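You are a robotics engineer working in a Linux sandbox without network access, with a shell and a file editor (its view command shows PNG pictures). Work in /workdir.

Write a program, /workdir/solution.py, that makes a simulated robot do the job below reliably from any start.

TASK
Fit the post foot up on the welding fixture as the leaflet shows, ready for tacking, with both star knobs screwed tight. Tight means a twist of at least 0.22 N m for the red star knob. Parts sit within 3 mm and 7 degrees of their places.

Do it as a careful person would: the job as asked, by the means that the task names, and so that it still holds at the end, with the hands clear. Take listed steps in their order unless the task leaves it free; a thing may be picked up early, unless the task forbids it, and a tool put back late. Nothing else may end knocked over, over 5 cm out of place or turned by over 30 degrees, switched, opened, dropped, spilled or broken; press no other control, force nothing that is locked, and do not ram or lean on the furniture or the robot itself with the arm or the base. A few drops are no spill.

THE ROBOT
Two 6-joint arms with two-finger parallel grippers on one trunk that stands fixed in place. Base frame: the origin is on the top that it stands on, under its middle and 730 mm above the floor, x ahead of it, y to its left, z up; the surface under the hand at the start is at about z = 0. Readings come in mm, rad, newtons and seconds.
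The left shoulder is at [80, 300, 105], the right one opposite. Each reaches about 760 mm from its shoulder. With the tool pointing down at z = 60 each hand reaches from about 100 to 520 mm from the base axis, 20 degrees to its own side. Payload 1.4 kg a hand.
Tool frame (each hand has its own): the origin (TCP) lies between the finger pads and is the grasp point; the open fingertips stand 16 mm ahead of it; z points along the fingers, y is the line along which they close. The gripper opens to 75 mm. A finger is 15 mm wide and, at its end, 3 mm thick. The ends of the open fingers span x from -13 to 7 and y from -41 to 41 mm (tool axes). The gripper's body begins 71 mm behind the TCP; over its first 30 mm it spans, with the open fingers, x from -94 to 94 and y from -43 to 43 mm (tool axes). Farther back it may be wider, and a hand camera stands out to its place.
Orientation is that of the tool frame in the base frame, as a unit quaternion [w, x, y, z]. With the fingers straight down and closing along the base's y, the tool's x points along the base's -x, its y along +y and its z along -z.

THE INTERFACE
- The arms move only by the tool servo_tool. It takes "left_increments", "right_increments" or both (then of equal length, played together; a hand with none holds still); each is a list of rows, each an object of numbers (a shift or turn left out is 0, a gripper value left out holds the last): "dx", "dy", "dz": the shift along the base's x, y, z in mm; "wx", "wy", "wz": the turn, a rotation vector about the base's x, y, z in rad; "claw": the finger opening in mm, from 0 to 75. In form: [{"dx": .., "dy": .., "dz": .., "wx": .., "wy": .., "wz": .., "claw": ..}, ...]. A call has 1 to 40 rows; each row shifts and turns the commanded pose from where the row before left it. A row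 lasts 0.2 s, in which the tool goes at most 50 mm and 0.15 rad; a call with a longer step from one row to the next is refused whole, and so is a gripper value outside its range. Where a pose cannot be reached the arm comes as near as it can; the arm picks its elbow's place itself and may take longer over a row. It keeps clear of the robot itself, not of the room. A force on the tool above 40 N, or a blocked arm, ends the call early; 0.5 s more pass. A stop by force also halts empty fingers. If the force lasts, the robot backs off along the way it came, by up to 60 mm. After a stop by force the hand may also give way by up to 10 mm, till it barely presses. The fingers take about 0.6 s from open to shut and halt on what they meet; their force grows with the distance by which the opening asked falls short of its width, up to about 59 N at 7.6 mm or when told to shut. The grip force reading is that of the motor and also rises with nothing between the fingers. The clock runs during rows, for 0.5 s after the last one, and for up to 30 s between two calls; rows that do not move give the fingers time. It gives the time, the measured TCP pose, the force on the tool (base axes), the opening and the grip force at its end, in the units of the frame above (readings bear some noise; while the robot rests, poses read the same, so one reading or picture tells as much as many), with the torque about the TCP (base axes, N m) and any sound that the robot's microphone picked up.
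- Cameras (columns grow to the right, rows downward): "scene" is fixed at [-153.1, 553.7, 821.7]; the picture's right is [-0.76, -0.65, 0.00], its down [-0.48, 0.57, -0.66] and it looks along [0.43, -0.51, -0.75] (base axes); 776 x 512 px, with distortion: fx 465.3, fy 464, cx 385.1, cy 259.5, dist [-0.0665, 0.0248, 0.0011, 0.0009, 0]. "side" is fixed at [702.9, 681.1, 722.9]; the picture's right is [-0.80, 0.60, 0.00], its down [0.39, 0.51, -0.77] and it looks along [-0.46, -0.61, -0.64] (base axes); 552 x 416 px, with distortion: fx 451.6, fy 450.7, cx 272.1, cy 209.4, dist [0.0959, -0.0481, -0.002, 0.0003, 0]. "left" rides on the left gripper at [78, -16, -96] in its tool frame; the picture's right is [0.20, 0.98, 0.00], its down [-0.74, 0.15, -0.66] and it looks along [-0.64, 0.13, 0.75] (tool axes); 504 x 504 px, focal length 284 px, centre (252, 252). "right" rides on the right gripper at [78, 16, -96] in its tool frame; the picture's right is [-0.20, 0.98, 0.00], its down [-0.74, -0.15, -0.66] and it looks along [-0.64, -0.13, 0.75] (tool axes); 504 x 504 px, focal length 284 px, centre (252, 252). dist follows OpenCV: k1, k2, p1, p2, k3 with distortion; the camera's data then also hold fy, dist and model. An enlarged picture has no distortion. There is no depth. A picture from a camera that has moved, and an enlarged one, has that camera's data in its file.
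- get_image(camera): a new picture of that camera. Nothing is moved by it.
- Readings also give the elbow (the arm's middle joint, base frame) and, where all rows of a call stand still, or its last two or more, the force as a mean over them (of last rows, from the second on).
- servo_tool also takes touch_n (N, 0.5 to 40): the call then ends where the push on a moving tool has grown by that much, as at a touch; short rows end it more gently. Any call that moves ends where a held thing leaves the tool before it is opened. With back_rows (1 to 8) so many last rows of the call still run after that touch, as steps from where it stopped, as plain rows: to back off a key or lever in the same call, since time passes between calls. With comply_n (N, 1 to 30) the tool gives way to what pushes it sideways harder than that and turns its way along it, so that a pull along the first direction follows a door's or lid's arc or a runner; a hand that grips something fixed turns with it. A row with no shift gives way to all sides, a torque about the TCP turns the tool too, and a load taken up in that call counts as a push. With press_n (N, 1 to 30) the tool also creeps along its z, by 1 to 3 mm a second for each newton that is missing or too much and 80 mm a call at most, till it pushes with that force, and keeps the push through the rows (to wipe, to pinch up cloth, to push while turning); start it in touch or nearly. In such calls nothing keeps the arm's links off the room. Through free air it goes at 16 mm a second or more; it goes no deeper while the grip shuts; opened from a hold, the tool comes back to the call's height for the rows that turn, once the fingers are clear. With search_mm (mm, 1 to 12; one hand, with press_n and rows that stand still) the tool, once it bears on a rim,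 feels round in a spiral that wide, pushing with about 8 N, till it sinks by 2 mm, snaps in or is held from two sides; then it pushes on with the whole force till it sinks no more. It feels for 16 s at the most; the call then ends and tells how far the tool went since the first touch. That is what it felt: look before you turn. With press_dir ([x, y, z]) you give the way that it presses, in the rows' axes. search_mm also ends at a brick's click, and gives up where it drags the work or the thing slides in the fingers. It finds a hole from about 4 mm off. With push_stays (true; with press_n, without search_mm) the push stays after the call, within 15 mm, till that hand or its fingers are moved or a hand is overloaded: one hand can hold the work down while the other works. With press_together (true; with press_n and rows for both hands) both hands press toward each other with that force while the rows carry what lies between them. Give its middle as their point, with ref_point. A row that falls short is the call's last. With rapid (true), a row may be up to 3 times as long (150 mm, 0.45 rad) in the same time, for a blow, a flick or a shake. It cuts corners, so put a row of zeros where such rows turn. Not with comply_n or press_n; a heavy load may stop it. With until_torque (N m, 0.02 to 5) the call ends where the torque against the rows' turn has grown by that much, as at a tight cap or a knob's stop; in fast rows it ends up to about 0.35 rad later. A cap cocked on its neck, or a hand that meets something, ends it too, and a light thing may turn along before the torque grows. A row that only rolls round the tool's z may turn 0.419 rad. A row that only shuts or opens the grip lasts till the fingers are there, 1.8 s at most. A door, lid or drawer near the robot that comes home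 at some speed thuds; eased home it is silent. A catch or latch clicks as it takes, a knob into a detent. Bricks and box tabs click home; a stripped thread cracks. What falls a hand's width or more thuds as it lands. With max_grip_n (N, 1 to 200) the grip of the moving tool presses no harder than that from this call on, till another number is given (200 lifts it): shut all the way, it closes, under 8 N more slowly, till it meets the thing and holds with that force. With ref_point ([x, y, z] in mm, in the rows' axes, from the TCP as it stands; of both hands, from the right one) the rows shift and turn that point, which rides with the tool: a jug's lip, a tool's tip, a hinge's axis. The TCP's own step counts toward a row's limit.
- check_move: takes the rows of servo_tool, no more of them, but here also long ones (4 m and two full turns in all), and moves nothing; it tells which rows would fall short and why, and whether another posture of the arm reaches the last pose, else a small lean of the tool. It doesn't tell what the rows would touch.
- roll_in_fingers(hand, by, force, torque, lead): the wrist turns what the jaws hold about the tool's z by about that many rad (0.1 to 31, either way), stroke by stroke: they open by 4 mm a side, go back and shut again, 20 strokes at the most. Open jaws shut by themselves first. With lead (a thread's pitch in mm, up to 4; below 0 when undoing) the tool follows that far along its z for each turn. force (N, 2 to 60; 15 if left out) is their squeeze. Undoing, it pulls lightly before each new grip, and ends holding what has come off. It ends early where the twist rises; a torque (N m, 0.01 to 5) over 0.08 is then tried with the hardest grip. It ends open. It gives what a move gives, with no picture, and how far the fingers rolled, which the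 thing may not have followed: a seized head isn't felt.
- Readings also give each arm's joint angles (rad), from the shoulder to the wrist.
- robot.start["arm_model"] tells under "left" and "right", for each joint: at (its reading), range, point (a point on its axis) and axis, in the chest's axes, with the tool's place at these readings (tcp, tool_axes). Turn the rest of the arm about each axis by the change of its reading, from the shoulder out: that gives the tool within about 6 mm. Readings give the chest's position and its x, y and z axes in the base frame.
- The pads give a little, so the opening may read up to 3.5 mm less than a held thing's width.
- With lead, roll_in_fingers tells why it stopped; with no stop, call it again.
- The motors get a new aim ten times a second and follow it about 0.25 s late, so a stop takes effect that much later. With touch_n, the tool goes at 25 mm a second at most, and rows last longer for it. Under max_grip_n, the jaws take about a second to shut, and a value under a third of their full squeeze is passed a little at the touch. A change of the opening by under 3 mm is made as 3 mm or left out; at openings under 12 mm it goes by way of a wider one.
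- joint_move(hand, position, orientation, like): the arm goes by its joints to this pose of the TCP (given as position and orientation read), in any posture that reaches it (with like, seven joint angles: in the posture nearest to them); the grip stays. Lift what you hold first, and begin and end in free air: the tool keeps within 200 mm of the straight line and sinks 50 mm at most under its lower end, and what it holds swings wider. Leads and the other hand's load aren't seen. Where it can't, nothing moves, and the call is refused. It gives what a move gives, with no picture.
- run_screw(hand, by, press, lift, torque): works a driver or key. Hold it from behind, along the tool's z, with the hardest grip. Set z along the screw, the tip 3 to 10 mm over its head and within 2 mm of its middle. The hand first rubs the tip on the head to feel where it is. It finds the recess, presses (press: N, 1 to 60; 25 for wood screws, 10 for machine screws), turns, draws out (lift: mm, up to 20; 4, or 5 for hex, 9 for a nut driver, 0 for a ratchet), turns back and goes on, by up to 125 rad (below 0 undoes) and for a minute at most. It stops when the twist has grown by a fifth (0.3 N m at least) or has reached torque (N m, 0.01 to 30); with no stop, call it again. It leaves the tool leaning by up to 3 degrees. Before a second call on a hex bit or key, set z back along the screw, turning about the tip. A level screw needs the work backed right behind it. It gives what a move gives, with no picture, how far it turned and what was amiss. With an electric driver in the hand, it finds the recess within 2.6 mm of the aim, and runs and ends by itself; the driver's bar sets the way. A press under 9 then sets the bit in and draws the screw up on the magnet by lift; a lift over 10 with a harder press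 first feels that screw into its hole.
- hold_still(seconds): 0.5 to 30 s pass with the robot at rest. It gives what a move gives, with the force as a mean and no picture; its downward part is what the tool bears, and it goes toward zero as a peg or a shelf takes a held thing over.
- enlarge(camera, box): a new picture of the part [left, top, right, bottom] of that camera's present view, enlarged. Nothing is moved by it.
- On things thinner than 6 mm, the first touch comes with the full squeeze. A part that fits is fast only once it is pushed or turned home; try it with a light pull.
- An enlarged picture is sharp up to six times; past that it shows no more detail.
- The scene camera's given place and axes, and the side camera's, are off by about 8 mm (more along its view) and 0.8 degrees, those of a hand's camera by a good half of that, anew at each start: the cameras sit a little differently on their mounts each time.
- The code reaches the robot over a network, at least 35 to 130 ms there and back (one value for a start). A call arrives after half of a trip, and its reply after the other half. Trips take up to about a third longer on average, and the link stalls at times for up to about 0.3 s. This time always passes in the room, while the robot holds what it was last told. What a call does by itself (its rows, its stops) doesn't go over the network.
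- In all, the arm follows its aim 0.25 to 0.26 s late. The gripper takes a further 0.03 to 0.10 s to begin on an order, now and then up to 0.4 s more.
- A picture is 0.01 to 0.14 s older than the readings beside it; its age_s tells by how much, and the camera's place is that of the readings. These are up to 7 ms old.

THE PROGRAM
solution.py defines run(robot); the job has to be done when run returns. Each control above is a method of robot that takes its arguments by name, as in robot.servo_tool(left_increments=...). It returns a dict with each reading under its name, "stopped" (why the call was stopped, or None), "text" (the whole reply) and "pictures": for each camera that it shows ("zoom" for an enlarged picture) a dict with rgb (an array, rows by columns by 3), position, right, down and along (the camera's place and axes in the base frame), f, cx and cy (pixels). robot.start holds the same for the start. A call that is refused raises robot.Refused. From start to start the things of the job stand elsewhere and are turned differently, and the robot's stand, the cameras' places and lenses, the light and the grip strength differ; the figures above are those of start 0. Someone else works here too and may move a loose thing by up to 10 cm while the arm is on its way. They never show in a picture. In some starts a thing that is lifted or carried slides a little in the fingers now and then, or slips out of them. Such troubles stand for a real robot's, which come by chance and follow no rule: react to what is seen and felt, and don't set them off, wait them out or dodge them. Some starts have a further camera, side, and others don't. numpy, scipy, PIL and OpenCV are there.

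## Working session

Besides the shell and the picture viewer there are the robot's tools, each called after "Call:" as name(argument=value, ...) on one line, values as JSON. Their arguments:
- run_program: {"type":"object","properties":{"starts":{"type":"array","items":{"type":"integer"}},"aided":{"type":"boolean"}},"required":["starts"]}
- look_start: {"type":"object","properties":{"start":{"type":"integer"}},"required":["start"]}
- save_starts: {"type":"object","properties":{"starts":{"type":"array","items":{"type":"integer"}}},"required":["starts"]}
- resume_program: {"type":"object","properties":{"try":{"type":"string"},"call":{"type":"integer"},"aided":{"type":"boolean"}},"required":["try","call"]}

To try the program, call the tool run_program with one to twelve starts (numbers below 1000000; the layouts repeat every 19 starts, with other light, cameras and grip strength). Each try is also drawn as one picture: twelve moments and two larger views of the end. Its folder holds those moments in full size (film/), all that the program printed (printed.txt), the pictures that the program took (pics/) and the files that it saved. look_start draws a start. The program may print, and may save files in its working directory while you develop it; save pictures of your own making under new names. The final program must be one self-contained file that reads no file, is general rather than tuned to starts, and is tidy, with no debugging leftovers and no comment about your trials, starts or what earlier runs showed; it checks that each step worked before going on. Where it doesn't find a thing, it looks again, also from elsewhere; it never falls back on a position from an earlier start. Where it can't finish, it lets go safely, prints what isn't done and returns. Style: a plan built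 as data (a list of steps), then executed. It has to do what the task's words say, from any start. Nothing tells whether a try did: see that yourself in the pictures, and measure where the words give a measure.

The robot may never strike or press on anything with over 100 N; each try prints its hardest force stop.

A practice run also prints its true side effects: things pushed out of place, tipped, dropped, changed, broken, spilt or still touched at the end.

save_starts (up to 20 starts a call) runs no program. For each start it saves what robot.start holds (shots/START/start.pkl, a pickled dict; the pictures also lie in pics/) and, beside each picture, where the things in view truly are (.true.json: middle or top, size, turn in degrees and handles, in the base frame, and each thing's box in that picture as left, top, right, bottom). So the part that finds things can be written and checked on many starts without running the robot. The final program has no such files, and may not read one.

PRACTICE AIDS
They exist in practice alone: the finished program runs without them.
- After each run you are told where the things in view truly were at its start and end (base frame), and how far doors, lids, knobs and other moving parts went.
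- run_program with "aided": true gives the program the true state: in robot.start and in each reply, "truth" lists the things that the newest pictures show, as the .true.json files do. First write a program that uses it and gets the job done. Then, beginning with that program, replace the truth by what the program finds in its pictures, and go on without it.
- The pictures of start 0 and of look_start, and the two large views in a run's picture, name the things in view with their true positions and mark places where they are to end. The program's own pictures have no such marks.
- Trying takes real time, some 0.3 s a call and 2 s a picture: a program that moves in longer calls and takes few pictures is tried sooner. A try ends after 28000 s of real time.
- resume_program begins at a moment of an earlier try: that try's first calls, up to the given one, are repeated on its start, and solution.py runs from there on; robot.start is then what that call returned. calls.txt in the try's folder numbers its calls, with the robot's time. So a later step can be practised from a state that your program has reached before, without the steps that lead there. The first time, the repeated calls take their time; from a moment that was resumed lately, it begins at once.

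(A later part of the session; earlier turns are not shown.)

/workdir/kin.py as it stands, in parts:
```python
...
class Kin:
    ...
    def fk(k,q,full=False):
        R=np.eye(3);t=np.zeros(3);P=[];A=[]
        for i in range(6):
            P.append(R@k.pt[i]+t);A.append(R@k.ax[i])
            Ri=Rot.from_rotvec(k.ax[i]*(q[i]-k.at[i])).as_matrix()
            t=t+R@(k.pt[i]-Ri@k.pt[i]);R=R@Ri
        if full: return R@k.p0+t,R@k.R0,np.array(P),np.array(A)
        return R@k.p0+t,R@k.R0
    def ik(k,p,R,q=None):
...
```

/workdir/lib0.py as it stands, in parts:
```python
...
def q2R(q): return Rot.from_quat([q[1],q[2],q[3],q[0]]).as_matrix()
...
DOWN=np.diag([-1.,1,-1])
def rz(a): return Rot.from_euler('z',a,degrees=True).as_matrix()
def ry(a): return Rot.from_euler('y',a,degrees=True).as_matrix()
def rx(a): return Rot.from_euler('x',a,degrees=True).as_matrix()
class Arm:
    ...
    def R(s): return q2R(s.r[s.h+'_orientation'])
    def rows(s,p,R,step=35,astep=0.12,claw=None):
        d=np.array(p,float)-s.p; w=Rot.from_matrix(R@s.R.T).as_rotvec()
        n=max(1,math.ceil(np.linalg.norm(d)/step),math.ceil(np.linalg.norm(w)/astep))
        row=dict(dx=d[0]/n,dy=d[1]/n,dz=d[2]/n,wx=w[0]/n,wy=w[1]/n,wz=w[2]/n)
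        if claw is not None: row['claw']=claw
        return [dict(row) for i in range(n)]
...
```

View /workdir/v/a.png

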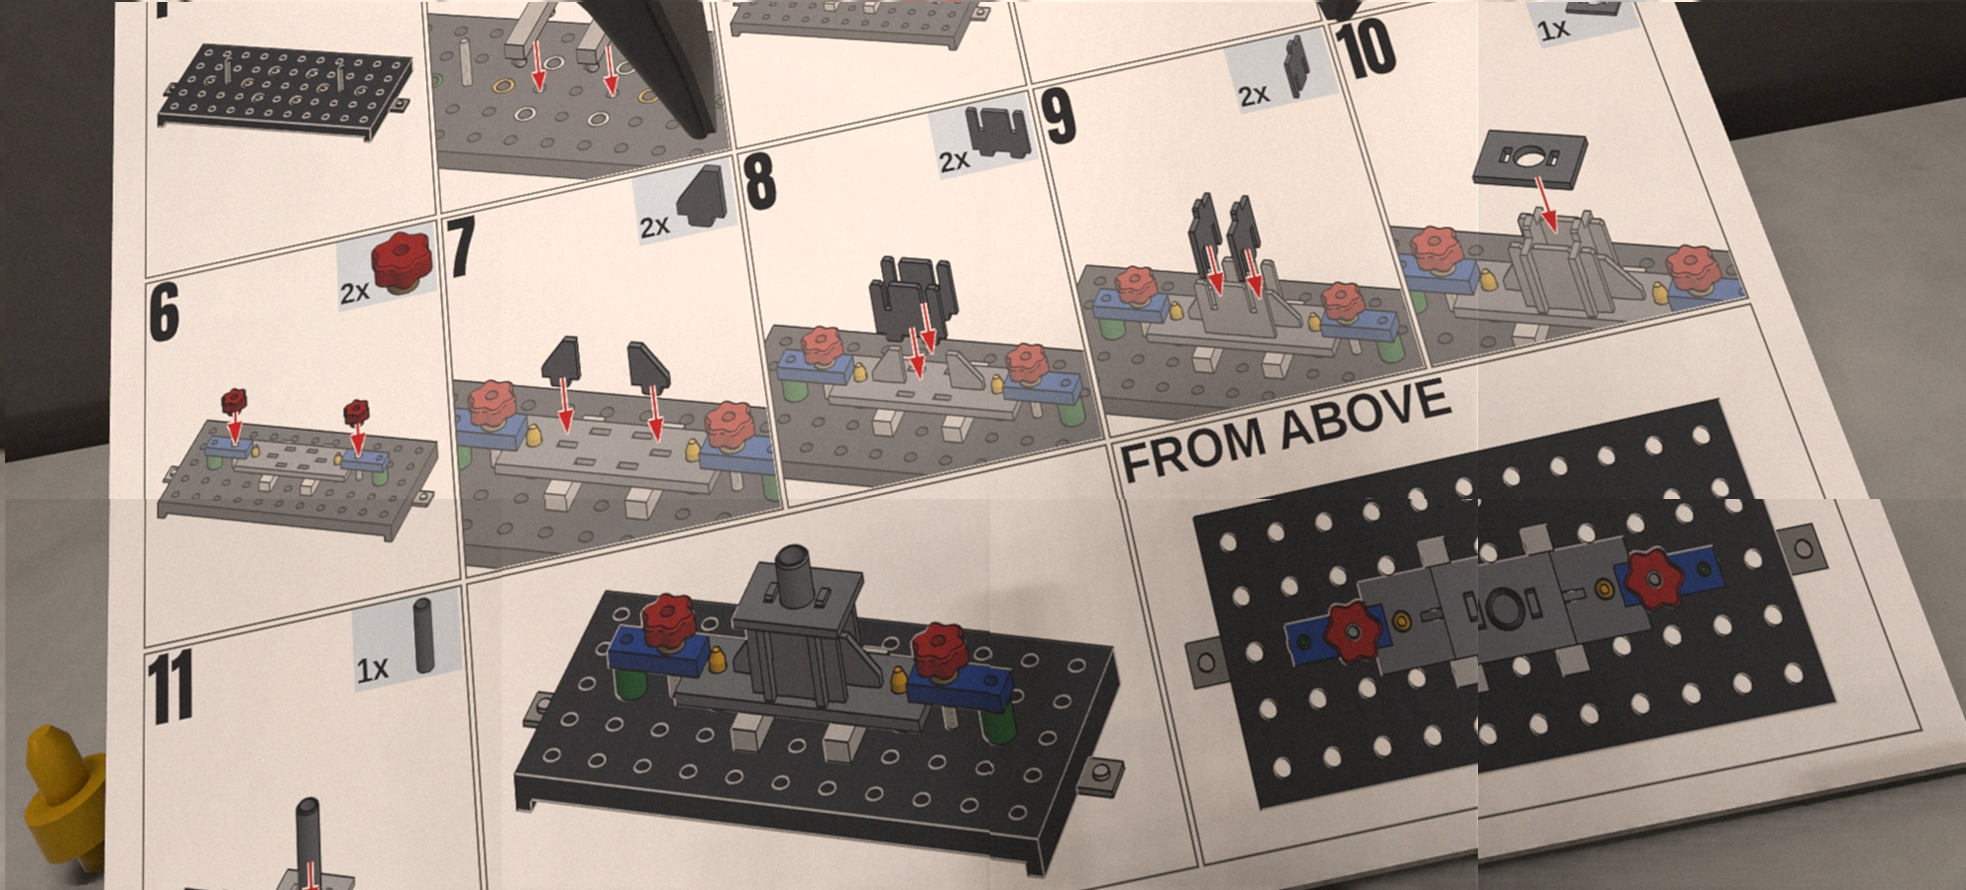

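```bash
cd /workdir
python3 - <<'E'
import pickle, numpy as np, cv2
from lib0 import *
ims=[]
for i in range(19):
    s=pickle.load(open(f'shots/{i}/start.pkl','rb'))
    ims.append(s['pictures']['left']['rgb'])
    if i<8:
      for h in ('left','right'):
        c=s['pictures'][h];R=q2R(s[h+'_orientation']);p=np.array(s[h+'_position'])
        print(i,h,np.round(R.T@(c['position']-p),1),np.round(R.T@c['right'],3),np.round(R.T@c['along'],3),c['f'],c['cx'],c['rgb'].shape, s['pictures']['scene']['f'])
M=np.vstack([np.hstack(ims[1+j*4:1+j*4+4]) for j in range(3)])
cv2.imwrite('v/a.png',M[:,:,::-1])
E
```

```text
0 left [ 78.8 -16.1 -96.6] [ 0.203  0.979 -0.   ] [-0.643  0.133  0.754] 283.9 252.0 (504, 504, 3) 465.3
0 right [ 77.8  15.5 -95.4] [-0.203  0.979 -0.   ] [-0.643 -0.133  0.754] 283.9 252.0 (504, 504, 3) 465.3
1 left [ 77.9 -15.4 -97.1] [0.202 0.979 0.   ] [-0.642  0.132  0.755] 283.9 252.0 (504, 504, 3) 475.1
1 right [ 78.5  16.  -95.2] [-0.204  0.979  0.001] [-0.642 -0.135  0.755] 283.9 252.0 (504, 504, 3) 475.1
2 left [ 78.1 -16.5 -96.7] [0.202 0.979 0.   ] [-0.644  0.133  0.754] 283.9 252.0 (504, 504, 3) 645.1
2 right [ 78.   17.1 -95.3] [-0.203  0.979 -0.   ] [-0.644 -0.133  0.754] 283.9 252.0 (504, 504, 3) 645.1
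3 left [ 77.4 -16.3 -96.7] [ 0.202  0.979 -0.001] [-0.643  0.133  0.754] 283.9 252.0 (504, 504, 3) 645.1
3 right [ 78.5  16.6 -95.4] [-0.203  0.979  0.   ] [-0.642 -0.133  0.755] 283.9 252.0 (504, 504, 3) 645.1
4 left [ 78.1 -15.5 -96.9] [0.202 0.979 0.002] [-0.643  0.131  0.755] 283.9 252.0 (504, 504, 3) 645.1
4 right [ 78.9  16.  -95. ] [-0.204  0.979  0.002] [-0.642 -0.135  0.755] 283.9 252.0 (504, 504, 3) 645.1
5 left [ 77.8 -15.4 -96.5] [ 0.202  0.979 -0.   ] [-0.643  0.133  0.754] 283.9 252.0 (504, 504, 3) 645.1
5 right [ 78.7  15.8 -95.6] [-0.201  0.98   0.   ] [-0.643 -0.132  0.755] 283.9 252.0 (504, 504, 3) 645.1
6 left [ 77.3 -16.4 -97. ] [0.203 0.979 0.002] [-0.643  0.131  0.754] 283.9 252.0 (504, 504, 3) 645.1
6 right [ 78.4  17.  -95.2] [-0.203  0.979  0.002] [-0.644 -0.135  0.753] 283.9 252.0 (504, 504, 3) 645.1
7 left [ 77.5 -16.6 -96.8] [ 0.203  0.979 -0.001] [-0.642  0.134  0.755] 283.9 252.0 (504, 504, 3) 611.8
7 right [ 78.8  16.9 -95.5] [-0.202  0.979  0.   ] [-0.644 -0.133  0.753] 283.9 252.0 (504, 504, 3) 611.8
```

View /workdir/v/a.png

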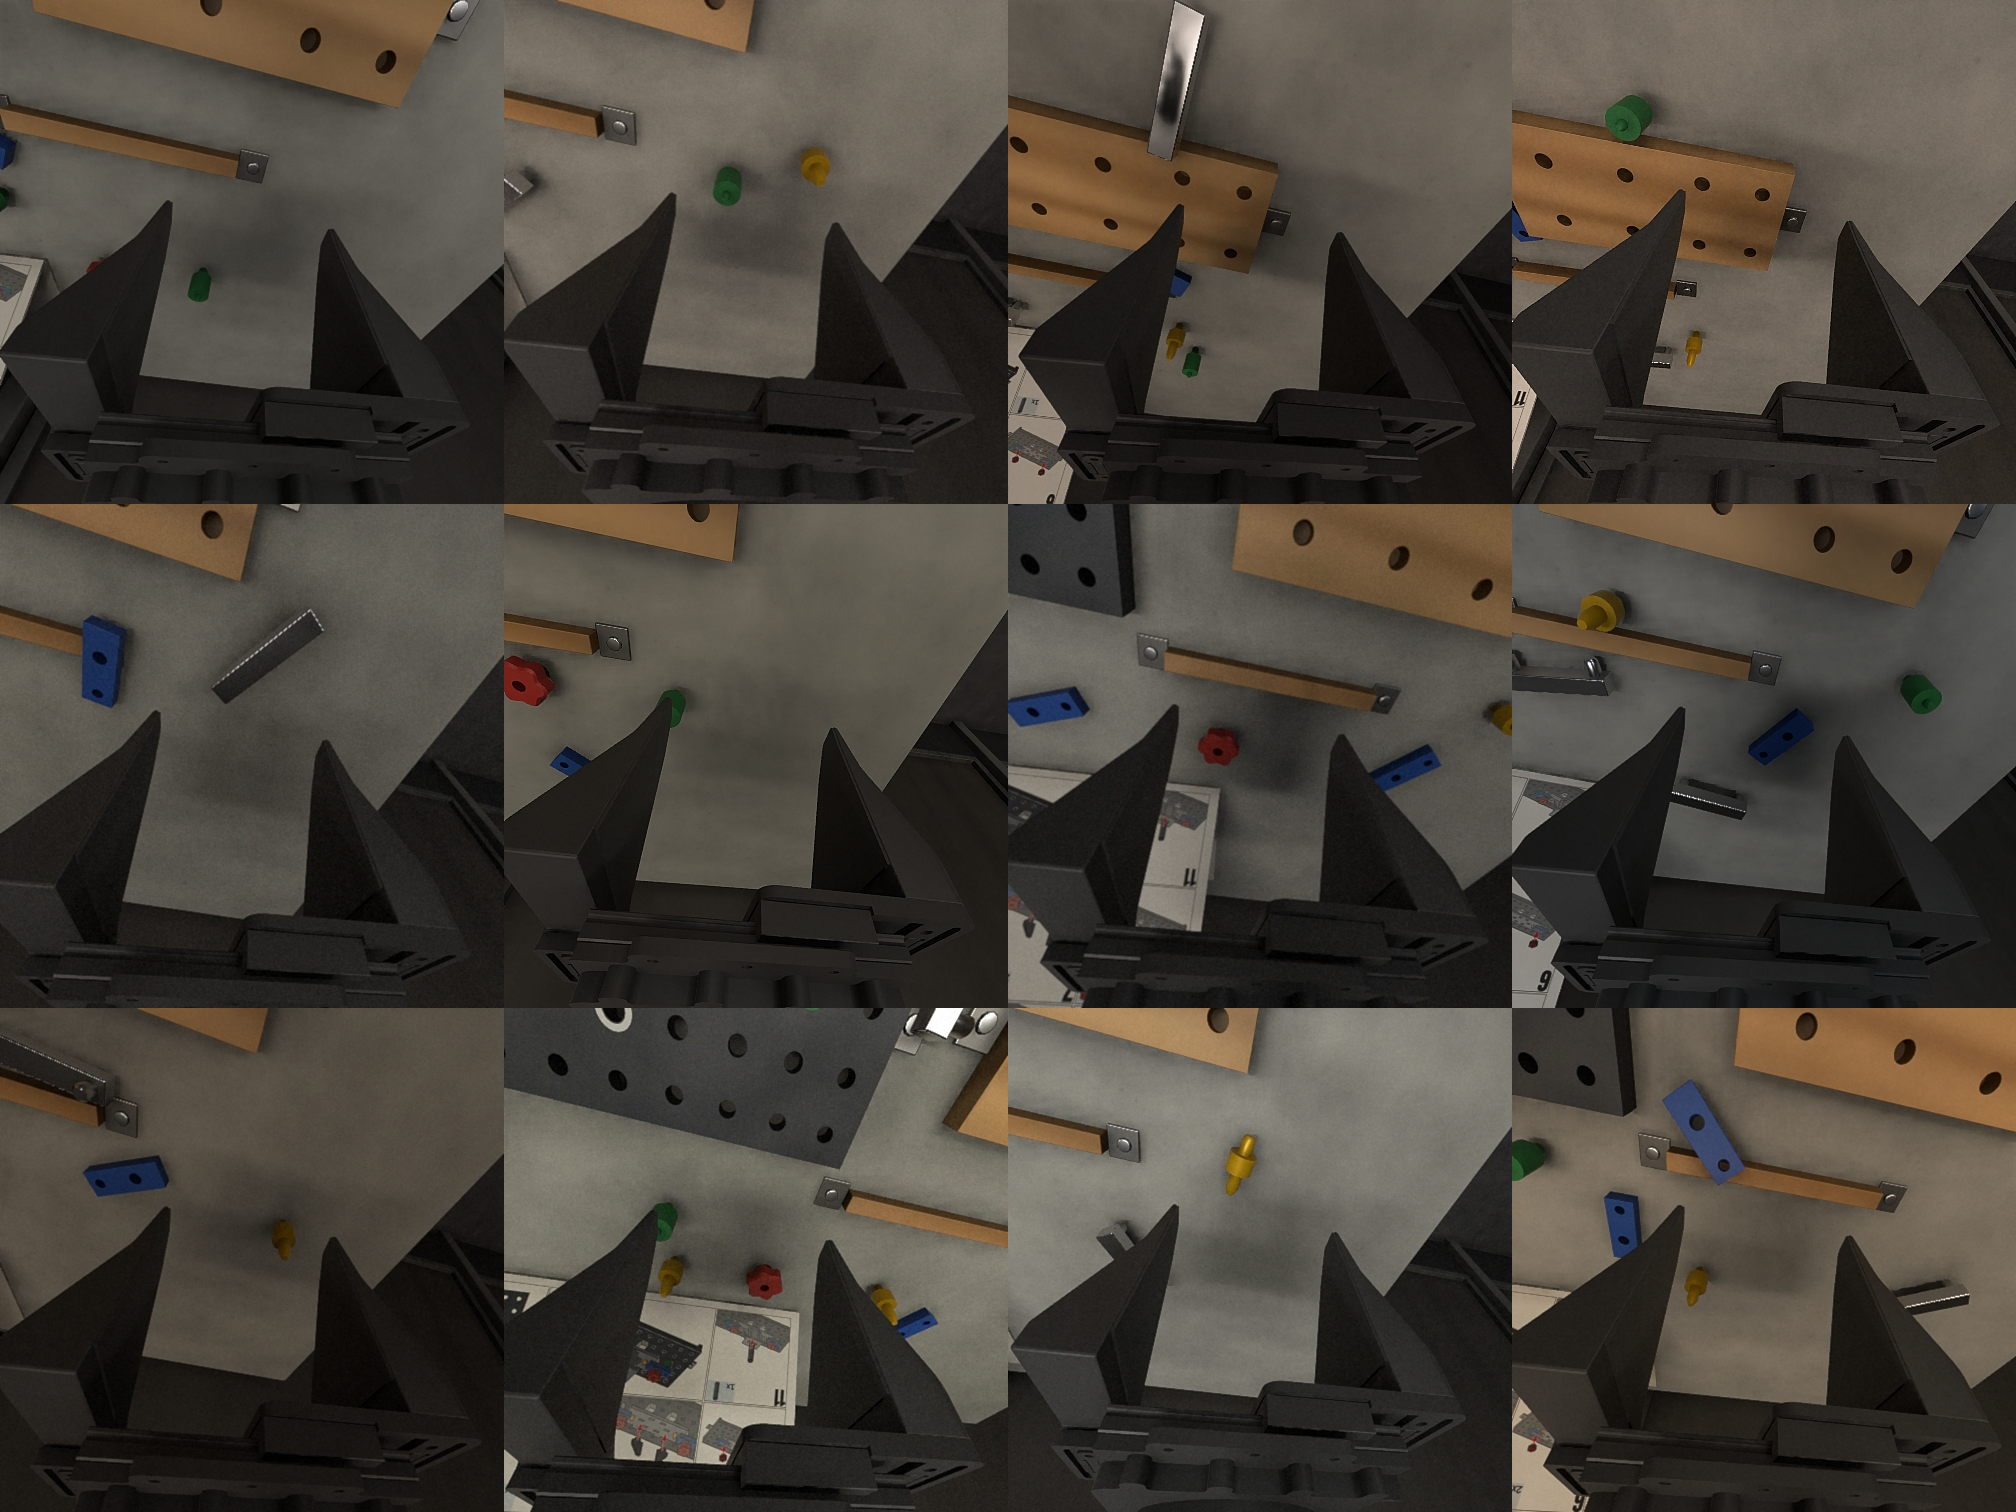

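```bash
cd /workdir; cat > log0.py <<'E'
import pickle
class Logger:
    def __init__(s,robot):
        s._r=robot; s.start=robot.start; s.Refused=robot.Refused; s.log=[('start',{},robot.start)]
    def __getattr__(s,n):
        f=getattr(s._r,n)
        def g(**k):
            r=f(**k); s.log.append((n,k,r)); return r
        return g
    def save(s):
        pickle.dump(s.log,open('log.pkl','wb'))
E
python3 - <<'E'
from kin import *
rng=np.random.default_rng(1)
out={}
for h,by in (('left',300),('right',-300)):
    K=Kin(s,h); P=[]
    while len(P)<30:
        p=np.array([rng.uniform(200,380),rng.uniform(-200,100),rng.uniform(115,170)])
        az=np.degrees(np.arctan2(p[1]-by,p[0]-60))
        R=rz(az)@ry(-rng.uniform(-3,25))@rx(rng.uniform(-20,20))@rz(rng.uniform(-110,110))@DOWN
        q,e,m=K.ik(p,R,np.array([np.radians(az)*(-1 if h=='left' else 1),.4,1.3,1.3,1.57,0]))
        if e>1 or m.min()<0.06: continue
        cam=p+R@[78,0,-96]; al=R@np.array([-.5,0,.86]); hit=cam+al*(20-cam[2])/al[2]
        if abs(hit[0]-300)>50 or abs(hit[1]+50)>130: continue
        P.append((q,p,R))
    # order by nearest neighbour
    cur=K.at;L=[]
    while P:
        i=int(np.argmin([np.abs(x[0]-cur).max() for x in P])); x=P.pop(i); L.append(x[0].round(3).tolist()); cur=x[0]
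    out[h]=L
open('poses1.py','w').write('POSES='+repr(out)+'\n')
E
cat lib0.py log0.py poses1.py > solution.py; sed -n '/^class Kin/,/^if __name__/p' kin.py | head -n -1 >> solution.py; cat >> solution.py <<'E'
def run(robot):
    robot=Logger(robot)
    for h in ('right','left'):
        K=Kin(robot.start,h); q=K.at.copy(); home=q.copy()
        up=home+[0,0,-0.2,-0.2,0,0]
        pc,Rc=K.fk(q)
        for i,qq in enumerate([up]+POSES[h]+[up]):
            qq=np.array(qq); n=int(np.abs(qq-q).max()/0.07)+1; rows=[]
            for t in np.linspace(0,1,n+1)[1:]:
                p,R=K.fk(q+(qq-q)*t); p[2]=max(p[2],115)
                d=p-pc;w=Rot.from_matrix(R@Rc.T).as_rotvec(); pc,Rc=p,R
                rows.append(dict(dx=d[0],dy=d[1],dz=d[2],wx=w[0],wy=w[1],wz=w[2]))
            q=qq
            r=robot.servo_tool(**{h+'_increments':rows+[{},{}]})
            e=np.array(r[h+'_position'])-pc; w=np.degrees(Rot.from_matrix(q2R(r[h+'_orientation'])@Rc.T).as_rotvec())
            if i%5==0: print(h,i,np.round(e,1),np.round(w,1),r['stopped'])
            if 0<i<=len(POSES[h]): robot.get_image(camera=h)
    robot.save()
E
```

```text
(no output)
```

Call:
run_program(starts=[0,19], aided=true)

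```text
start 0: the program ran to its end; ended at 157 s after 124 calls; force stops 0; side effects: none; picture: runs/007_start0/film.png
truly, at the start (base frame, mm): slotted sole plate middle [420.0, -320.0, 18.0], turned -90.0 degrees; crown plate middle [420.0, -460.0, 17.0], turned -90.0 degrees; socket pipe middle [402.0, -62.0, 43.0], turned -85.0 degrees; rest bar middle [190.0, 440.0, 14.0], turned -87.0 degrees; locating pin middle [576.0, 173.0, 24.0], turned -176.0 degrees; heel post middle [397.0, 32.0, 21.0], turned 91.0 degrees; clamp strap middle [485.0, 299.0, 6.0], turned -63.0 degrees; gusset plate middle [272.0, -479.0, 31.0], turned -90.0 degrees; cheek plate middle [272.0, -330.0, 40.0], turned -90.0 degrees; web plate middle [272.0, -408.0, 36.0], turned -90.0 degrees; rest bar middle [99.0, 24.0, 14.0], turned 115.0 degrees; locating pin middle [150.0, 321.0, 24.0], turned 100.0 degrees; heel post middle [364.0, 427.0, 21.0], turned 104.0 degrees; clamp strap middle [163.0, 111.0, 6.0], turned -154.0 degrees; gusset plate middle [328.0, -479.0, 31.0], turned -90.0 degrees; cheek plate middle [328.0, -330.0, 40.0], turned -90.0 degrees
truly, at the end (base frame, mm): slotted sole plate middle [420.0, -320.0, 18.0], turned -90.0 degrees; crown plate middle [420.0, -460.0, 17.0], turned -90.0 degrees; socket pipe middle [402.0, -62.0, 43.0], turned -85.0 degrees; rest bar middle [190.0, 440.0, 14.0], turned -87.0 degrees; locating pin middle [576.0, 173.0, 24.0], turned -176.0 degrees; heel post middle [397.0, 32.0, 21.0], turned 91.0 degrees; clamp strap middle [485.0, 299.0, 6.0], turned -63.0 degrees; gusset plate middle [272.0, -479.0, 31.0], turned -90.0 degrees; cheek plate middle [272.0, -330.0, 40.0], turned -90.0 degrees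; web plate middle [272.0, -408.0, 36.0], turned -90.0 degrees; rest bar middle [99.0, 24.0, 14.0], turned 115.0 degrees; locating pin middle [150.0, 321.0, 24.0], turned 100.0 degrees; heel post middle [364.0, 427.0, 21.0], turned 104.0 degrees; clamp strap middle [163.0, 111.0, 6.0], turned -154.0 degrees; gusset plate middle [328.0, -479.0, 31.0], turned -90.0 degrees; cheek plate middle [328.0, -330.0, 40.0], turned -90.0 degrees
right 0 [-4.7  4.9 -5.5] [1.3 1.2 0.1] None
right 5 [-3.  -6.3 -2.4] [-1.  -0.   0.6] None
right 10 [-6.3 -6.4  0.5] [-0.6  0.9  0.8] None
right 15 [-0.8 -1.5  2.5] [ 0.  -1.  -0.4] None
right 20 [-3.5  2.7 -2.6] [0.  0.8 0. ] None
right 25 [-4.7 -0.8  0.7] [ 1.1  0.1 -0.2] None
right 30 [-1.7 -1.7  1.2] [0.6 0.6 0.2] None
left 0 [-4.5 -2.1 -3. ] [-0.2  1.3 -0. ] None
left 5 [-2.8  5.4 -0.7] [ 0.7  1.2 -0.6] None
left 10 [ 1.4 -2.1 -0.3] [-0.2  0.4 -0.6] None
left 15 [ 0.7 -1.6 -3.6] [1.3 0.3 0. ] None
left 20 [-0.6  0.5  4.5] [-0.4 -1.  -0.7] None
left 25 [ 1.8 -1.  -1.3] [0.9 0.2 0.5] None
left 30 [ 1.8 -1.3 -5.3] [ 0.9  1.  -0.3] None

start 19: the program ran to its end; ended at 159 s after 124 calls; force stops 0; side effects: none; picture: runs/007_start19/film.png
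truly, at the start (base frame, mm): slotted sole plate middle [420.0, -320.0, 18.0], turned -90.0 degrees; crown plate middle [420.0, -460.0, 17.0], turned -90.0 degrees; socket pipe middle [402.0, -62.0, 43.0], turned -85.0 degrees; rest bar middle [190.0, 440.0, 14.0], turned -87.0 degrees; locating pin middle [576.0, 173.0, 24.0], turned -176.0 degrees; heel post middle [397.0, 32.0, 21.0], turned 91.0 degrees; clamp strap middle [485.0, 299.0, 6.0], turned -63.0 degrees; gusset plate middle [272.0, -479.0, 31.0], turned -90.0 degrees; cheek plate middle [272.0, -330.0, 40.0], turned -90.0 degrees; web plate middle [272.0, -408.0, 36.0], turned -90.0 degrees; rest bar middle [99.0, 24.0, 14.0], turned 115.0 degrees; locating pin middle [150.0, 321.0, 24.0], turned 100.0 degrees; heel post middle [364.0, 427.0, 21.0], turned 104.0 degrees; clamp strap middle [163.0, 111.0, 6.0], turned -154.0 degrees; gusset plate middle [328.0, -479.0, 31.0], turned -90.0 degrees; cheek plate middle [328.0, -330.0, 40.0], turned -90.0 degrees
truly, at the end (base frame, mm): slotted sole plate middle [420.0, -320.0, 18.0], turned -90.0 degrees; crown plate middle [420.0, -460.0, 17.0], turned -90.0 degrees; socket pipe middle [402.0, -62.0, 43.0], turned -85.0 degrees; rest bar middle [190.0, 440.0, 14.0], turned -87.0 degrees; locating pin middle [576.0, 173.0, 24.0], turned -176.0 degrees; heel post middle [397.0, 32.0, 21.0], turned 91.0 degrees; clamp strap middle [485.0, 299.0, 6.0], turned -63.0 degrees; gusset plate middle [272.0, -479.0, 31.0], turned -90.0 degrees; cheek plate middle [272.0, -330.0, 40.0], turned -90.0 degrees; web plate middle [272.0, -408.0, 36.0], turned -90.0 degrees; rest bar middle [99.0, 24.0, 14.0], turned 115.0 degrees; locating pin middle [150.0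, 321.0, 24.0], turned 100.0 degrees; heel post middle [364.0, 427.0, 21.0], turned 104.0 degrees; clamp strap middle [163.0, 111.0, 6.0], turned -154.0 degrees; gusset plate middle [328.0, -479.0, 31.0], turned -90.0 degrees; cheek plate middle [328.0, -330.0, 40.0], turned -90.0 degrees
right 0 [-3.9  5.1 -2.7] [1.2 1.  0.2] None
right 5 [-5.8 -6.8 -2. ] [-1.2 -0.2  0.8] None
right 10 [-5.5 -4.4  0.6] [-0.4  0.8  0.9] None
right 15 [-1.3 -2.   1. ] [-0.3 -0.9 -0.3] None
right 20 [-3.6  1.7 -3.1] [-0.2  1.3  0.1] None
right 25 [-3.6  0.   0.1] [ 0.6  0.1 -0.4] None
right 30 [-1.7 -1.1  1.5] [0.6 0.7 0.3] None
left 0 [-5.9 -0.4 -8. ] [-0.3  1.9  0.1] None
left 5 [-3.9  7.5 -1.3] [ 0.6  0.9 -0.5] None
left 10 [ 2.4 -5.2 -0.6] [-0.2  0.4 -0.6] None
left 15 [ 1.4 -1.5 -1.1] [ 1.3 -0.2 -0. ] None
left 20 [0.1 0.6 4.7] [-0.3 -1.1 -0.7] None
left 25 [ 1.1 -0.3 -1. ] [ 0.8 -0.   0.2] None
left 30 [ 1.4 -0.4 -5.6] [ 0.7  1.2 -0.3] None
```

```bash
cd /workdir; ls runs runs/*19
```

```text
runs:
002_start0
003_start0
004_start0
005_start0
006_start0
007_start0
007_start19

runs/007_start19:
calls.txt
film
film.png
log.pkl
pics
printed.txt
solution.py
```

```bash
cd /workdir; ls -l --time-style=full-iso runs/007_start0 runs/007_start19; python3 - <<'E'
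import pickle,cv2,numpy as np
L=pickle.load(open('runs/007_start19/log.pkl','rb'))
ims=[list(r['pictures'].values())[0]['rgb'] for n,k,r in L if n=='get_image']
print(len(ims)); 
print({k:v for k,v in L[3][2].items() if k not in('pictures','text','truth')}); print({k:v for k,v in L[2][2].items() if k not in('pictures','text','truth')})
print([t['name'] for t in L[3][2]['truth']])
sel=ims[::8]
cv2.imwrite('v/a.png',np.vstack([np.hstack(sel[:4]),np.hstack(sel[4:8])])[:,:,::-1])
E
```

```text
runs/007_start0:
total 49648
-rw-r--r-- 1 agent agent     2600 1970-01-01 00:00:00.000000000 +0000 calls.txt
drwxr-xr-x 2 agent agent     4096 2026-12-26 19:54:24.750852081 +0000 film
-rw-r--r-- 1 agent agent  1155217 1970-01-01 00:00:00.000000000 +0000 film.png
-rw-r--r-- 1 agent agent 49654077 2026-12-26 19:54:11.470851521 +0000 log.pkl
drwxr-xr-x 2 agent agent     4096 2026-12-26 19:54:05.787049247 +0000 pics
-rw-r--r-- 1 agent agent      646 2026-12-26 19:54:04.844818923 +0000 printed.txt
-rw-r--r-- 1 agent agent     6577 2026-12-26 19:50:26.163156030 +0000 solution.py

runs/007_start19:
total 49744
-rw-r--r-- 1 agent agent     2602 1970-01-01 00:00:00.000000000 +0000 calls.txt
drwxr-xr-x 2 agent agent     4096 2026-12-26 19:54:18.590851821 +0000 film
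-rw-r--r-- 1 agent agent  1254612 1970-01-01 00:00:00.000000000 +0000 film.png
-rw-r--r-- 1 agent agent 49654061 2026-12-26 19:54:06.846851326 +0000 log.pkl
drwxr-xr-x 2 agent agent     4096 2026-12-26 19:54:01.876671180 +0000 pics
-rw-r--r-- 1 agent agent      652 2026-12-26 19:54:00.926851076 +0000 printed.txt
-rw-r--r-- 1 agent agent     6577 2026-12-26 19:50:28.173921778 +0000 solution.py
60
{'stopped': None, 'taken': ''}
{'stopped': None, 'clock': 6.0, 'left_position': [397.5, 294.5, 117.7], 'left_orientation': [-0.006, -0.003, 1.0, -0.006], 'left_contact_force': [0.1, -0.6, 0.3], 'left_mean force': [0.12, -0.2, 0.29], 'left_moment': [0.01, -0.01, -0.01], 'left_gripper_width': 75.0, 'left_finger_force': 0.1, 'left_joint angles': [0.009, 0.442, 0.0, 1.314, 1.398, 1.559, 0.014], 'left_elbow': [192.7, 298.9, 344.1], 'right_position': [257.7, -185.6, 149.7], 'right_orientation': [0.117, -0.463, 0.861, 0.174], 'right_contact_force': [2.0, 0.2, 1.5], 'right_mean force': [1.75, 0.22, 0.81], 'right_moment': [-0.04, -0.07, 0.04], 'right_gripper_width': 75.0, 'right_finger_force': 0.1, 'right_joint angles': [0.356, -0.215, 0.0, 1.918, 1.241, 1.192, -0.593], 'right_elbow': [26.1, -313.0, 363.1], "right joints allow a turn about the tool's z of": [2.967, -1.396], 'chest position': [0.1, -0.2, 105.0], 'chest axes': [[1.0, 0.0, 0.0], [0.0, 1.0, 0.0], [0.0, 0.0, 1.0]]}
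['slotted sole plate', 'crown plate', 'socket pipe', 'rest bar', 'locating pin', 'heel post', 'clamp strap', 'gusset plate', 'cheek plate', 'web plate', 'rest bar', 'locating pin', 'heel post', 'clamp strap', 'gusset plate', 'cheek plate']
```

View /workdir/v/a.png

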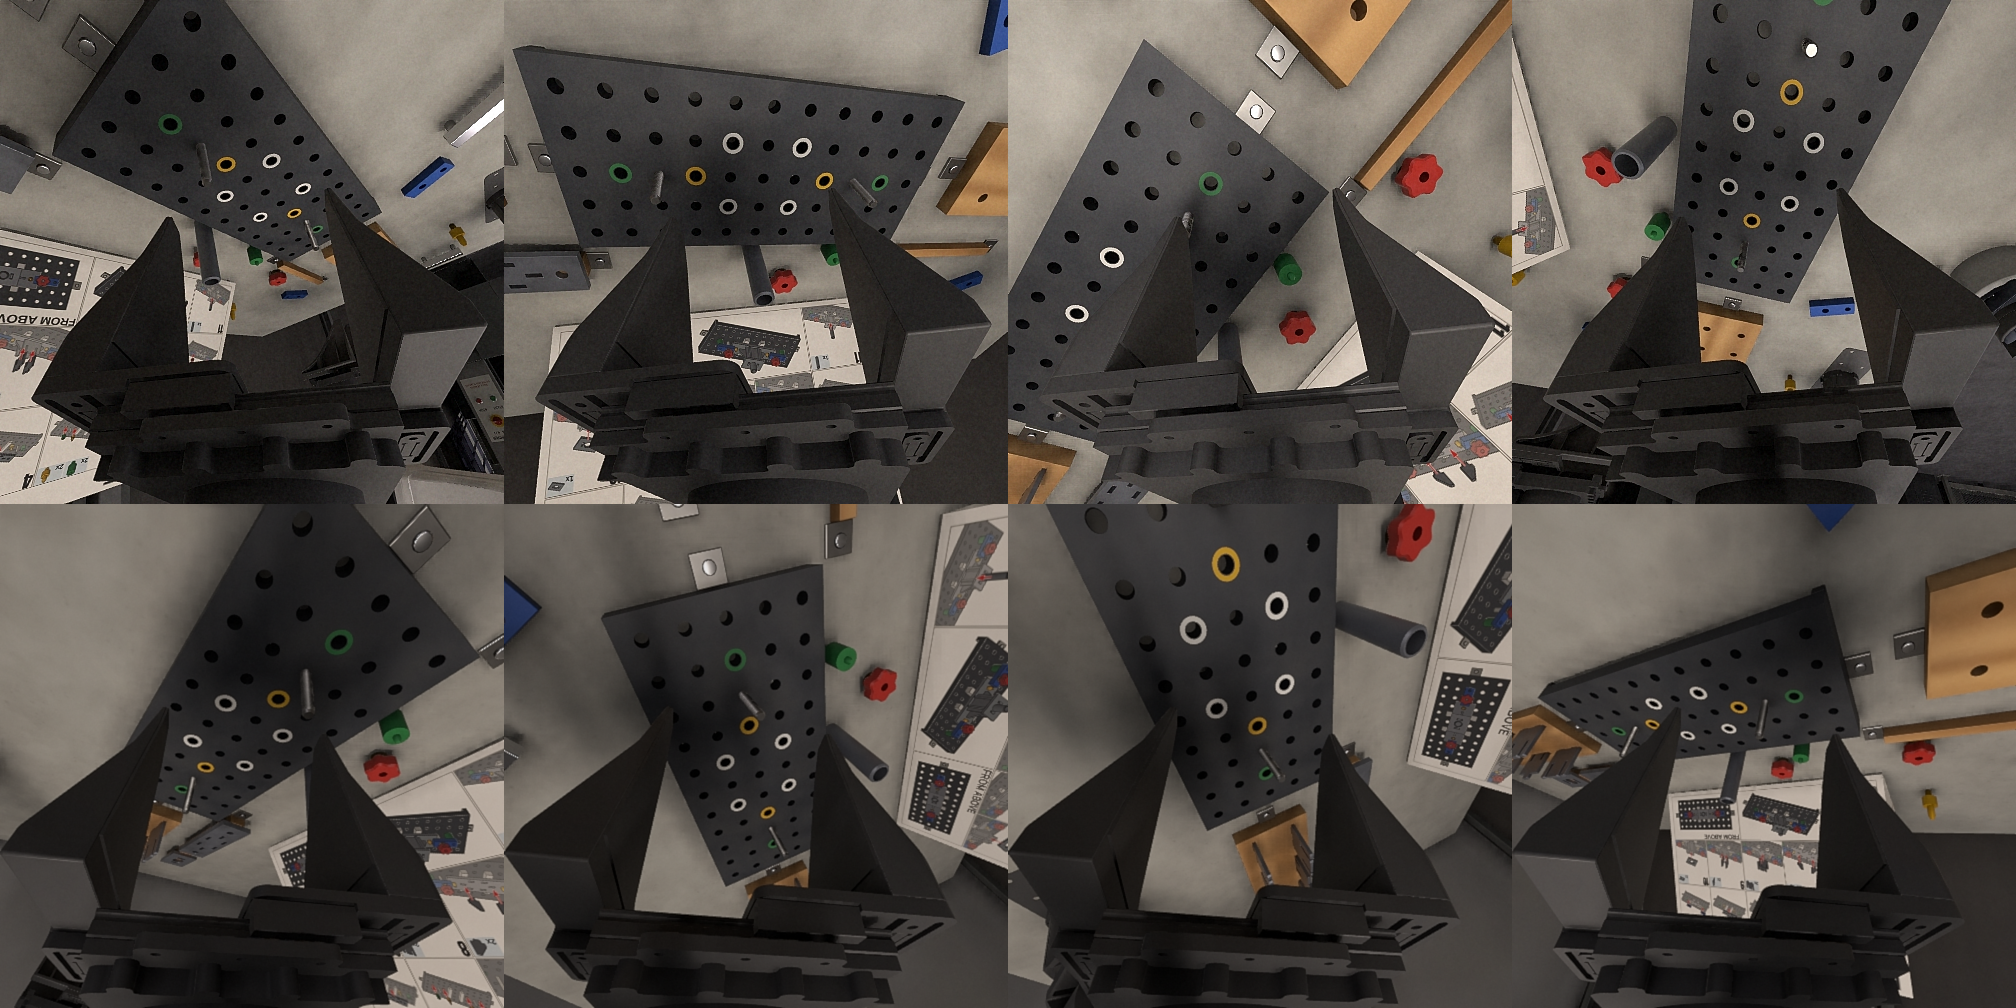

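```bash
cd /workdir; cat > pnp0.py <<'E'
import pickle,cv2,numpy as np,sys
from kin import *
from scipy.optimize import least_squares
def camT(c):
    R=np.array([c['right'],c['down'],c['along']]).T; return Rot.from_matrix(R).as_matrix(),np.array(c['position'],float)
def proj(R,t,c,P):
    X=(P-t)@R; return X[:,:2]/X[:,2:]*c['f']+[c['cx']-.5,c['cy']-.5],X[:,2]
ZF=20.
HO=np.array([(i*30,j*30,ZF) for i in range(-2,3) for j in range(-5,6) if not(i==0 and abs(j)==3)],float)
RING={(0,60),(0,-60),(0,120),(0,-120),(30,30),(30,-30),(-30,30),(-30,-30)}
isr=np.array([(int(h[0]),int(h[1])) in RING for h in HO])
def locate(c,F,R0=None,t0=None,rad=4.2,rout=7.5,show=None):
    g=np.log(c['rgb'].astype(np.float32).mean(2)+6)
    R,t=camT(c) if R0 is None else (R0,t0)
    a=np.linspace(0,2*np.pi,16,endpoint=False); U=np.c_[np.cos(a),np.sin(a),0*a]
    H=HO+F
    gs=cv2.GaussianBlur(g,(0,0),1.2)
    def samp(im,uv): return cv2.remap(im,uv[...,0].astype(np.float32),uv[...,1].astype(np.float32),cv2.INTER_LINEAR,borderMode=cv2.BORDER_REPLICATE)
    best=(-1e9,)
    U8=U[::2]
    for roll in range(-6,7,2):
      for dz in (-.06,0,.06):
        R1=R@rz(roll); t1=t+R[:,2]*dz*200
        ce,d=proj(R1,t1,c,H); ri=proj(R1,t1,c,(H[:,None]+U8*6).reshape(-1,3))[0].reshape(-1,8,2)
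        ok=(d>20)&(ce>0).all(1)&(ce<[504,380]).all(1)
        sh=np.stack(np.meshgrid(np.arange(-44,45,2),np.arange(-44,45,2)),-1).reshape(-1,1,2)
        cv=samp(gs,ce[ok]+sh); rv=samp(gs,ri[ok].reshape(-1,2)+sh).reshape(len(sh),-1,8)
        s=np.clip(rv.min(2)-cv,0,1.)*np.where(isr[ok],3,1); s=s.sum(1); i=s.argmax()
        if s[i]>best[0]: best=(s[i],R1@Rot.from_rotvec([sh[i,0,1]/c['f']*.9,-sh[i,0,0]/c['f']*.9,0]).as_matrix(),t1)
    _,R,t=best
    P=np.r_[(H[:,None]+U*rad).reshape(-1,3),(H[isr][:,None]+U*rout).reshape(-1,3)]
    N=np.r_[np.tile(U,(len(H),1)),np.tile(U,(isr.sum(),1))]; pol=np.r_[np.ones(len(H)*16),-np.ones(isr.sum()*16)]
    g=cv2.GaussianBlur(np.sqrt(c['rgb'].astype(np.float32).mean(2)),(0,0),.6)
    for w in (6,5,4,3,2,2,2):
        uv,d=proj(R,t,c,P); tg=proj(R,t,c,P+np.cross([0,0,1],N)*.1)[0]-uv; n=np.c_[tg[:,1],-tg[:,0]]; n/=np.linalg.norm(n,axis=1)[:,None]
        n*=np.sign(((proj(R,t,c,P+N*.1)[0]-uv)*n).sum(1))[:,None]
        s=np.arange(-w-1,w+1.01,.5); pr=samp(g,uv[:,None]+n[:,None]*s[:,None]); gr=(pr[:,2:]-pr[:,:-2])*pol[:,None]
        i=gr[:,1:-1].argmax(1)+1; k=np.arange(len(i)); a_,b_,c_=gr[k,i-1],gr[k,i],gr[k,i+1]
        off=s[1:-1][i]+.25*np.clip((a_-c_)/np.minimum(a_-2*b_+c_,-1e-6),-1,1)
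        ok=(b_>.45)&(d>20)&(uv>3).all(1)&(uv<[500,400]).all(1)
        tgt=(uv+n*off[:,None])[ok]; Pk=P[ok];nk=n[ok]; Nk=N[ok]; pk=pol[ok]
        f=lambda x:((proj(R@Rot.from_rotvec(x[:3]/100).as_matrix(),t+x[3:6],c,Pk+Nk*np.where(pk>0,x[6],x[7])[:,None]*(w<3))[0]-tgt)*nk).sum(1)
        r=least_squares(f,np.zeros(8),loss='cauchy',f_scale=w/6)
        R=R@Rot.from_rotvec(r.x[:3]/100).as_matrix();t=t+r.x[3:6]
    return R,t,(abs(r.fun)<.5).sum(),np.median(abs(r.fun)),r.x[6]+rad,r.x[7]+rout
def process(run,F):
    L=pickle.load(open(run+'/log.pkl','rb')); out=[]
    for i,(n,k,r) in enumerate(L):
        if n=='get_image' and k['camera'] in('left','right'):
            h=k['camera'];c=r['pictures'][h]; R,t,m,e,r1,r2=locate(c,np.array(F)); R0,t0=camT(c)
            q=np.array(L[i-1][2][h+'_joint angles'])[[0,1,3,4,5,6]]
            out.append(dict(h=h,R=R,t=t,R0=R0,t0=t0,q=q,n=m,e=e,r=(r1,r2),f=L[i-1][2][h+'_mean force']))
            if len(out)%3==0: print(h,m,round(e,2),np.round([r1,r2],2),np.round(t-t0,1),np.round(np.degrees(Rot.from_matrix(R@R0.T).as_rotvec()),1))
    pickle.dump(out,open(run+'/pnp.pkl','wb'))
if __name__=='__main__':
    for run in ('runs/007_start0','runs/007_start19'): process(run,[300,-50,0])
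E
time python3 pnp0.py
```

```text
right 569 0.31 [4.3  4.29] [ -2.6 -12.7  -3. ] [-1.9 -2.6  3.2]
right 577 0.19 [4.35 8.98] [ -5.  -12.6  -6.9] [-1.5 -2.7  3.4]
right 612 0.18 [4.27 5.53] [ -3.3 -13.1  -5.4] [-1.3 -1.9  3.4]
right 859 0.19 [4.15 8.88] [-4.3 16.1 -4.2] [-1.9 -1.3  3.8]
right 422 0.19 [4.23 6.97] [ -8.8 -12.8  -8.6] [-0.7 -2.3  3.8]
right 407 0.21 [4.44 5.56] [-2.8 -8.2 -3.3] [-1.6 -1.1  3.5]
right 556 0.3 [4.11 4.69] [-5.3 -7.8 -0.2] [-1.6 -1.7  3.3]
right 335 0.29 [4.37 5.72] [-3.5 -8.2  0.5] [-1.1 -2.   3.4]
right 442 0.29 [4.3  7.54] [-6.6 -5.6  1.9] [-1.8 -1.3  3.7]
right 298 0.26 [4.61 8.33] [-6.5 -3.9 -0.5] [-1.2 -1.   3.7]
left 484 0.32 [4.27 8.88] [  2.2 -14.2 -10.7] [ 0.6 -3.1 -6.5]
left 393 0.32 [4.17 7.89] [  3.7 -14.7  -6.4] [ 1.  -1.2 -6.3]
left 592 0.31 [4.16 8.91] [ 7.   8.3 -4.3] [ 1.6 -4.1 -5.5]
left 644 0.29 [3.9  9.05] [ 3.9  3.6 -1.4] [ 2.4 -1.9 -5.7]
left 602 0.32 [4.13 9.04] [ 3.3  0.  -0.5] [ 1.7 -3.3 -6.2]
left 487 0.36 [4.25 8.78] [ 6.3 -0.7 -3.8] [-0.  -3.6 -5.9]
left 688 0.3 [4.23 8.94] [ -1.2  17.  -12.9] [ 1.1 -3.  -6.4]
left 617 0.22 [4.2  5.35] [-12.9 -11.1 -13.7] [ 1.2 -2.  -6.2]
left 584 0.19 [3.92 4.3 ] [ -3.3 -10.8 -11.5] [ 1.8 -3.1 -5.7]
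left 412 0.17 [4.22 8.98] [ 10.8 -15.  -15.7] [ 0.9 -3.6 -5.9]
right 816 0.16 [4.81 8.52] [-2.2 13.   0.4] [-1.9 -2.9  3.3]
right 765 0.14 [4.82 8.53] [-5.1 12.8 -3.1] [-1.7 -2.8  3.5]
right 891 0.14 [4.8  8.53] [-2.9 13.  -0.8] [-1.4 -2.1  3.6]
right 881 0.14 [4.75 8.54] [-6.4 13.3  0.3] [-2.1 -1.6  4. ]
right 541 0.16 [4.81 8.53] [-9.9 14.1 -3.6] [-1.  -2.3  4.1]
right 458 0.16 [4.85 6.  ] [-1.7 -9.2  2.7] [-1.6 -1.1  3.8]
right 689 0.17 [4.75 4.42] [-2.4 -8.4  5.7] [-1.5 -1.6  3.7]
right 450 0.2 [4.83 7.5 ] [-1.8 -8.1  5.9] [-1.  -2.1  3.6]
right 619 0.17 [4.76 9.03] [-5.8 -4.   7.8] [-1.7 -1.3  4. ]
right 383 0.17 [4.9  7.48] [-5.9 -1.2  4.3] [-1.1 -0.9  4. ]
left 575 0.26 [4.55 4.08] [  2.8 -11.   -7. ] [ 0.4 -2.9 -6.2]
left 474 0.22 [4.47 5.75] [  3.3 -12.8  -2.2] [ 0.9 -1.1 -6.1]
left 626 0.26 [4.48 8.73] [ 7.8 11.  -0.9] [ 1.4 -3.8 -5.4]
left 767 0.24 [4.31 8.8 ] [4.5 4.9 2.5] [ 2.2 -1.6 -5.5]
left 692 0.26 [4.44 8.78] [4.1 1.5 3.4] [ 1.6 -3.1 -5.9]
left 614 0.26 [4.52 8.68] [8.  0.4 0.8] [ 0.1 -3.5 -5.8]
left 622 0.21 [4.54 7.85] [-0.9 -9.3 -9.4] [ 0.8 -2.8 -6.2]
left 666 0.15 [4.44 5.08] [-14.8  -8.6 -10.1] [ 1.  -2.1 -6.1]
left 627 0.16 [4.19 4.27] [-5.  -7.1 -8.5] [ 1.5 -3.1 -5.6]
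left 718 0.14 [4.42 8.75] [-21.7  17.1 -12.2] [ 0.7 -3.7 -5.7]
real	0m58.556s
user	1m1.301s
sys	0m2.310s
```

```bash
cd /workdir; python3 - <<'E'
import re
s=open('pnp0.py').read()
s=s.replace("R,t,m,e,r1,r2=locate(c,np.array(F)); R0,t0=camT(c)","R0,t0=camT(c); R,t,m,e,r1,r2=locate(c,np.array(F),Rot.from_rotvec(np.radians({'left':[1.3,-3,-6],'right':[-1.6,-2,3.6]}[h])).as_matrix()@R0,t0+[0,0,-3])")
s=s.replace("range(-6,7,2)","(-1.5,0,1.5)").replace("np.arange(-44,45,2),np.arange(-44,45,2)","np.arange(-26,27,2),np.arange(-26,27,2)").replace("rad=4.2,rout=7.5","rad=4.4,rout=8.7").replace("[300,-50,0]","[300,-60,0]").replace("len(out)%3==0","abs(r2-8.7)>.5 or len(out)%6==0")
open('pnp0.py','w').write(s)
E
python3 pnp0.py
```

```text
right 719 0.19 [4.35 8.78] [-5.   7.5 -7. ] [-1.5 -2.7  3.4]
right 838 0.18 [4.14 8.89] [-4.4  6.2 -4.2] [-1.9 -1.3  3.7]
right 420 0.21 [4.44 6.65] [ -2.7 -18.2  -3.3] [-1.6 -1.1  3.5]
right 413 0.3 [4.39 8.74] [-4.  11.9  0.4] [-1.1 -2.1  3.3]
right 384 0.2 [4.59 8.7 ] [-6.3 16.1 -0.6] [-1.2 -1.   3.7]
left 475 0.29 [4.21 8.94] [ 3.5  5.1 -6.3] [ 1.1 -1.2 -6.3]
left 654 0.31 [3.91 9.04] [ 4.1 -6.4 -1.5] [ 2.4 -1.9 -5.7]
left 498 0.34 [4.24 8.81] [  6.2 -10.6  -3.8] [-0.1 -3.6 -5.9]
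left 806 0.21 [4.18 8.91] [-12.7   9.  -13.7] [ 1.2 -2.  -6.3]
left 676 0.18 [4.17 9.  ] [-19.3   5.1 -15.9] [ 0.9 -3.6 -5.9]
right 767 0.13 [4.83 8.53] [-5.1  2.8 -3.1] [-1.7 -2.8  3.5]
right 879 0.15 [4.75 8.53] [-6.4  3.4  0.3] [-2.1 -1.6  4. ]
right 590 0.17 [4.87 8.53] [-1.7 10.8  2.7] [-1.6 -1.1  3.8]
right 539 0.18 [4.84 8.53] [-2.  11.8  5.9] [-1.  -2.2  3.5]
right 337 0.19 [4.91 8.52] [ 24.1 -11.5   4.3] [-1.  -0.9  4. ]
left 603 0.22 [4.48 8.74] [ 3.1  7.  -2.2] [ 0.9 -1.1 -6.1]
left 760 0.24 [4.31 8.82] [ 4.6 -5.1  2.5] [ 2.2 -1.6 -5.5]
left 624 0.26 [4.53 8.68] [ 8.  -9.5  0.8] [ 0.1 -3.5 -5.8]
left 896 0.14 [4.44 8.75] [-14.8  11.4 -10. ] [ 1.  -2.  -6.1]
left 455 0.12 [4.48 8.7 ] [  8.3   7.  -12. ] [ 0.7 -3.7 -5.7]
```

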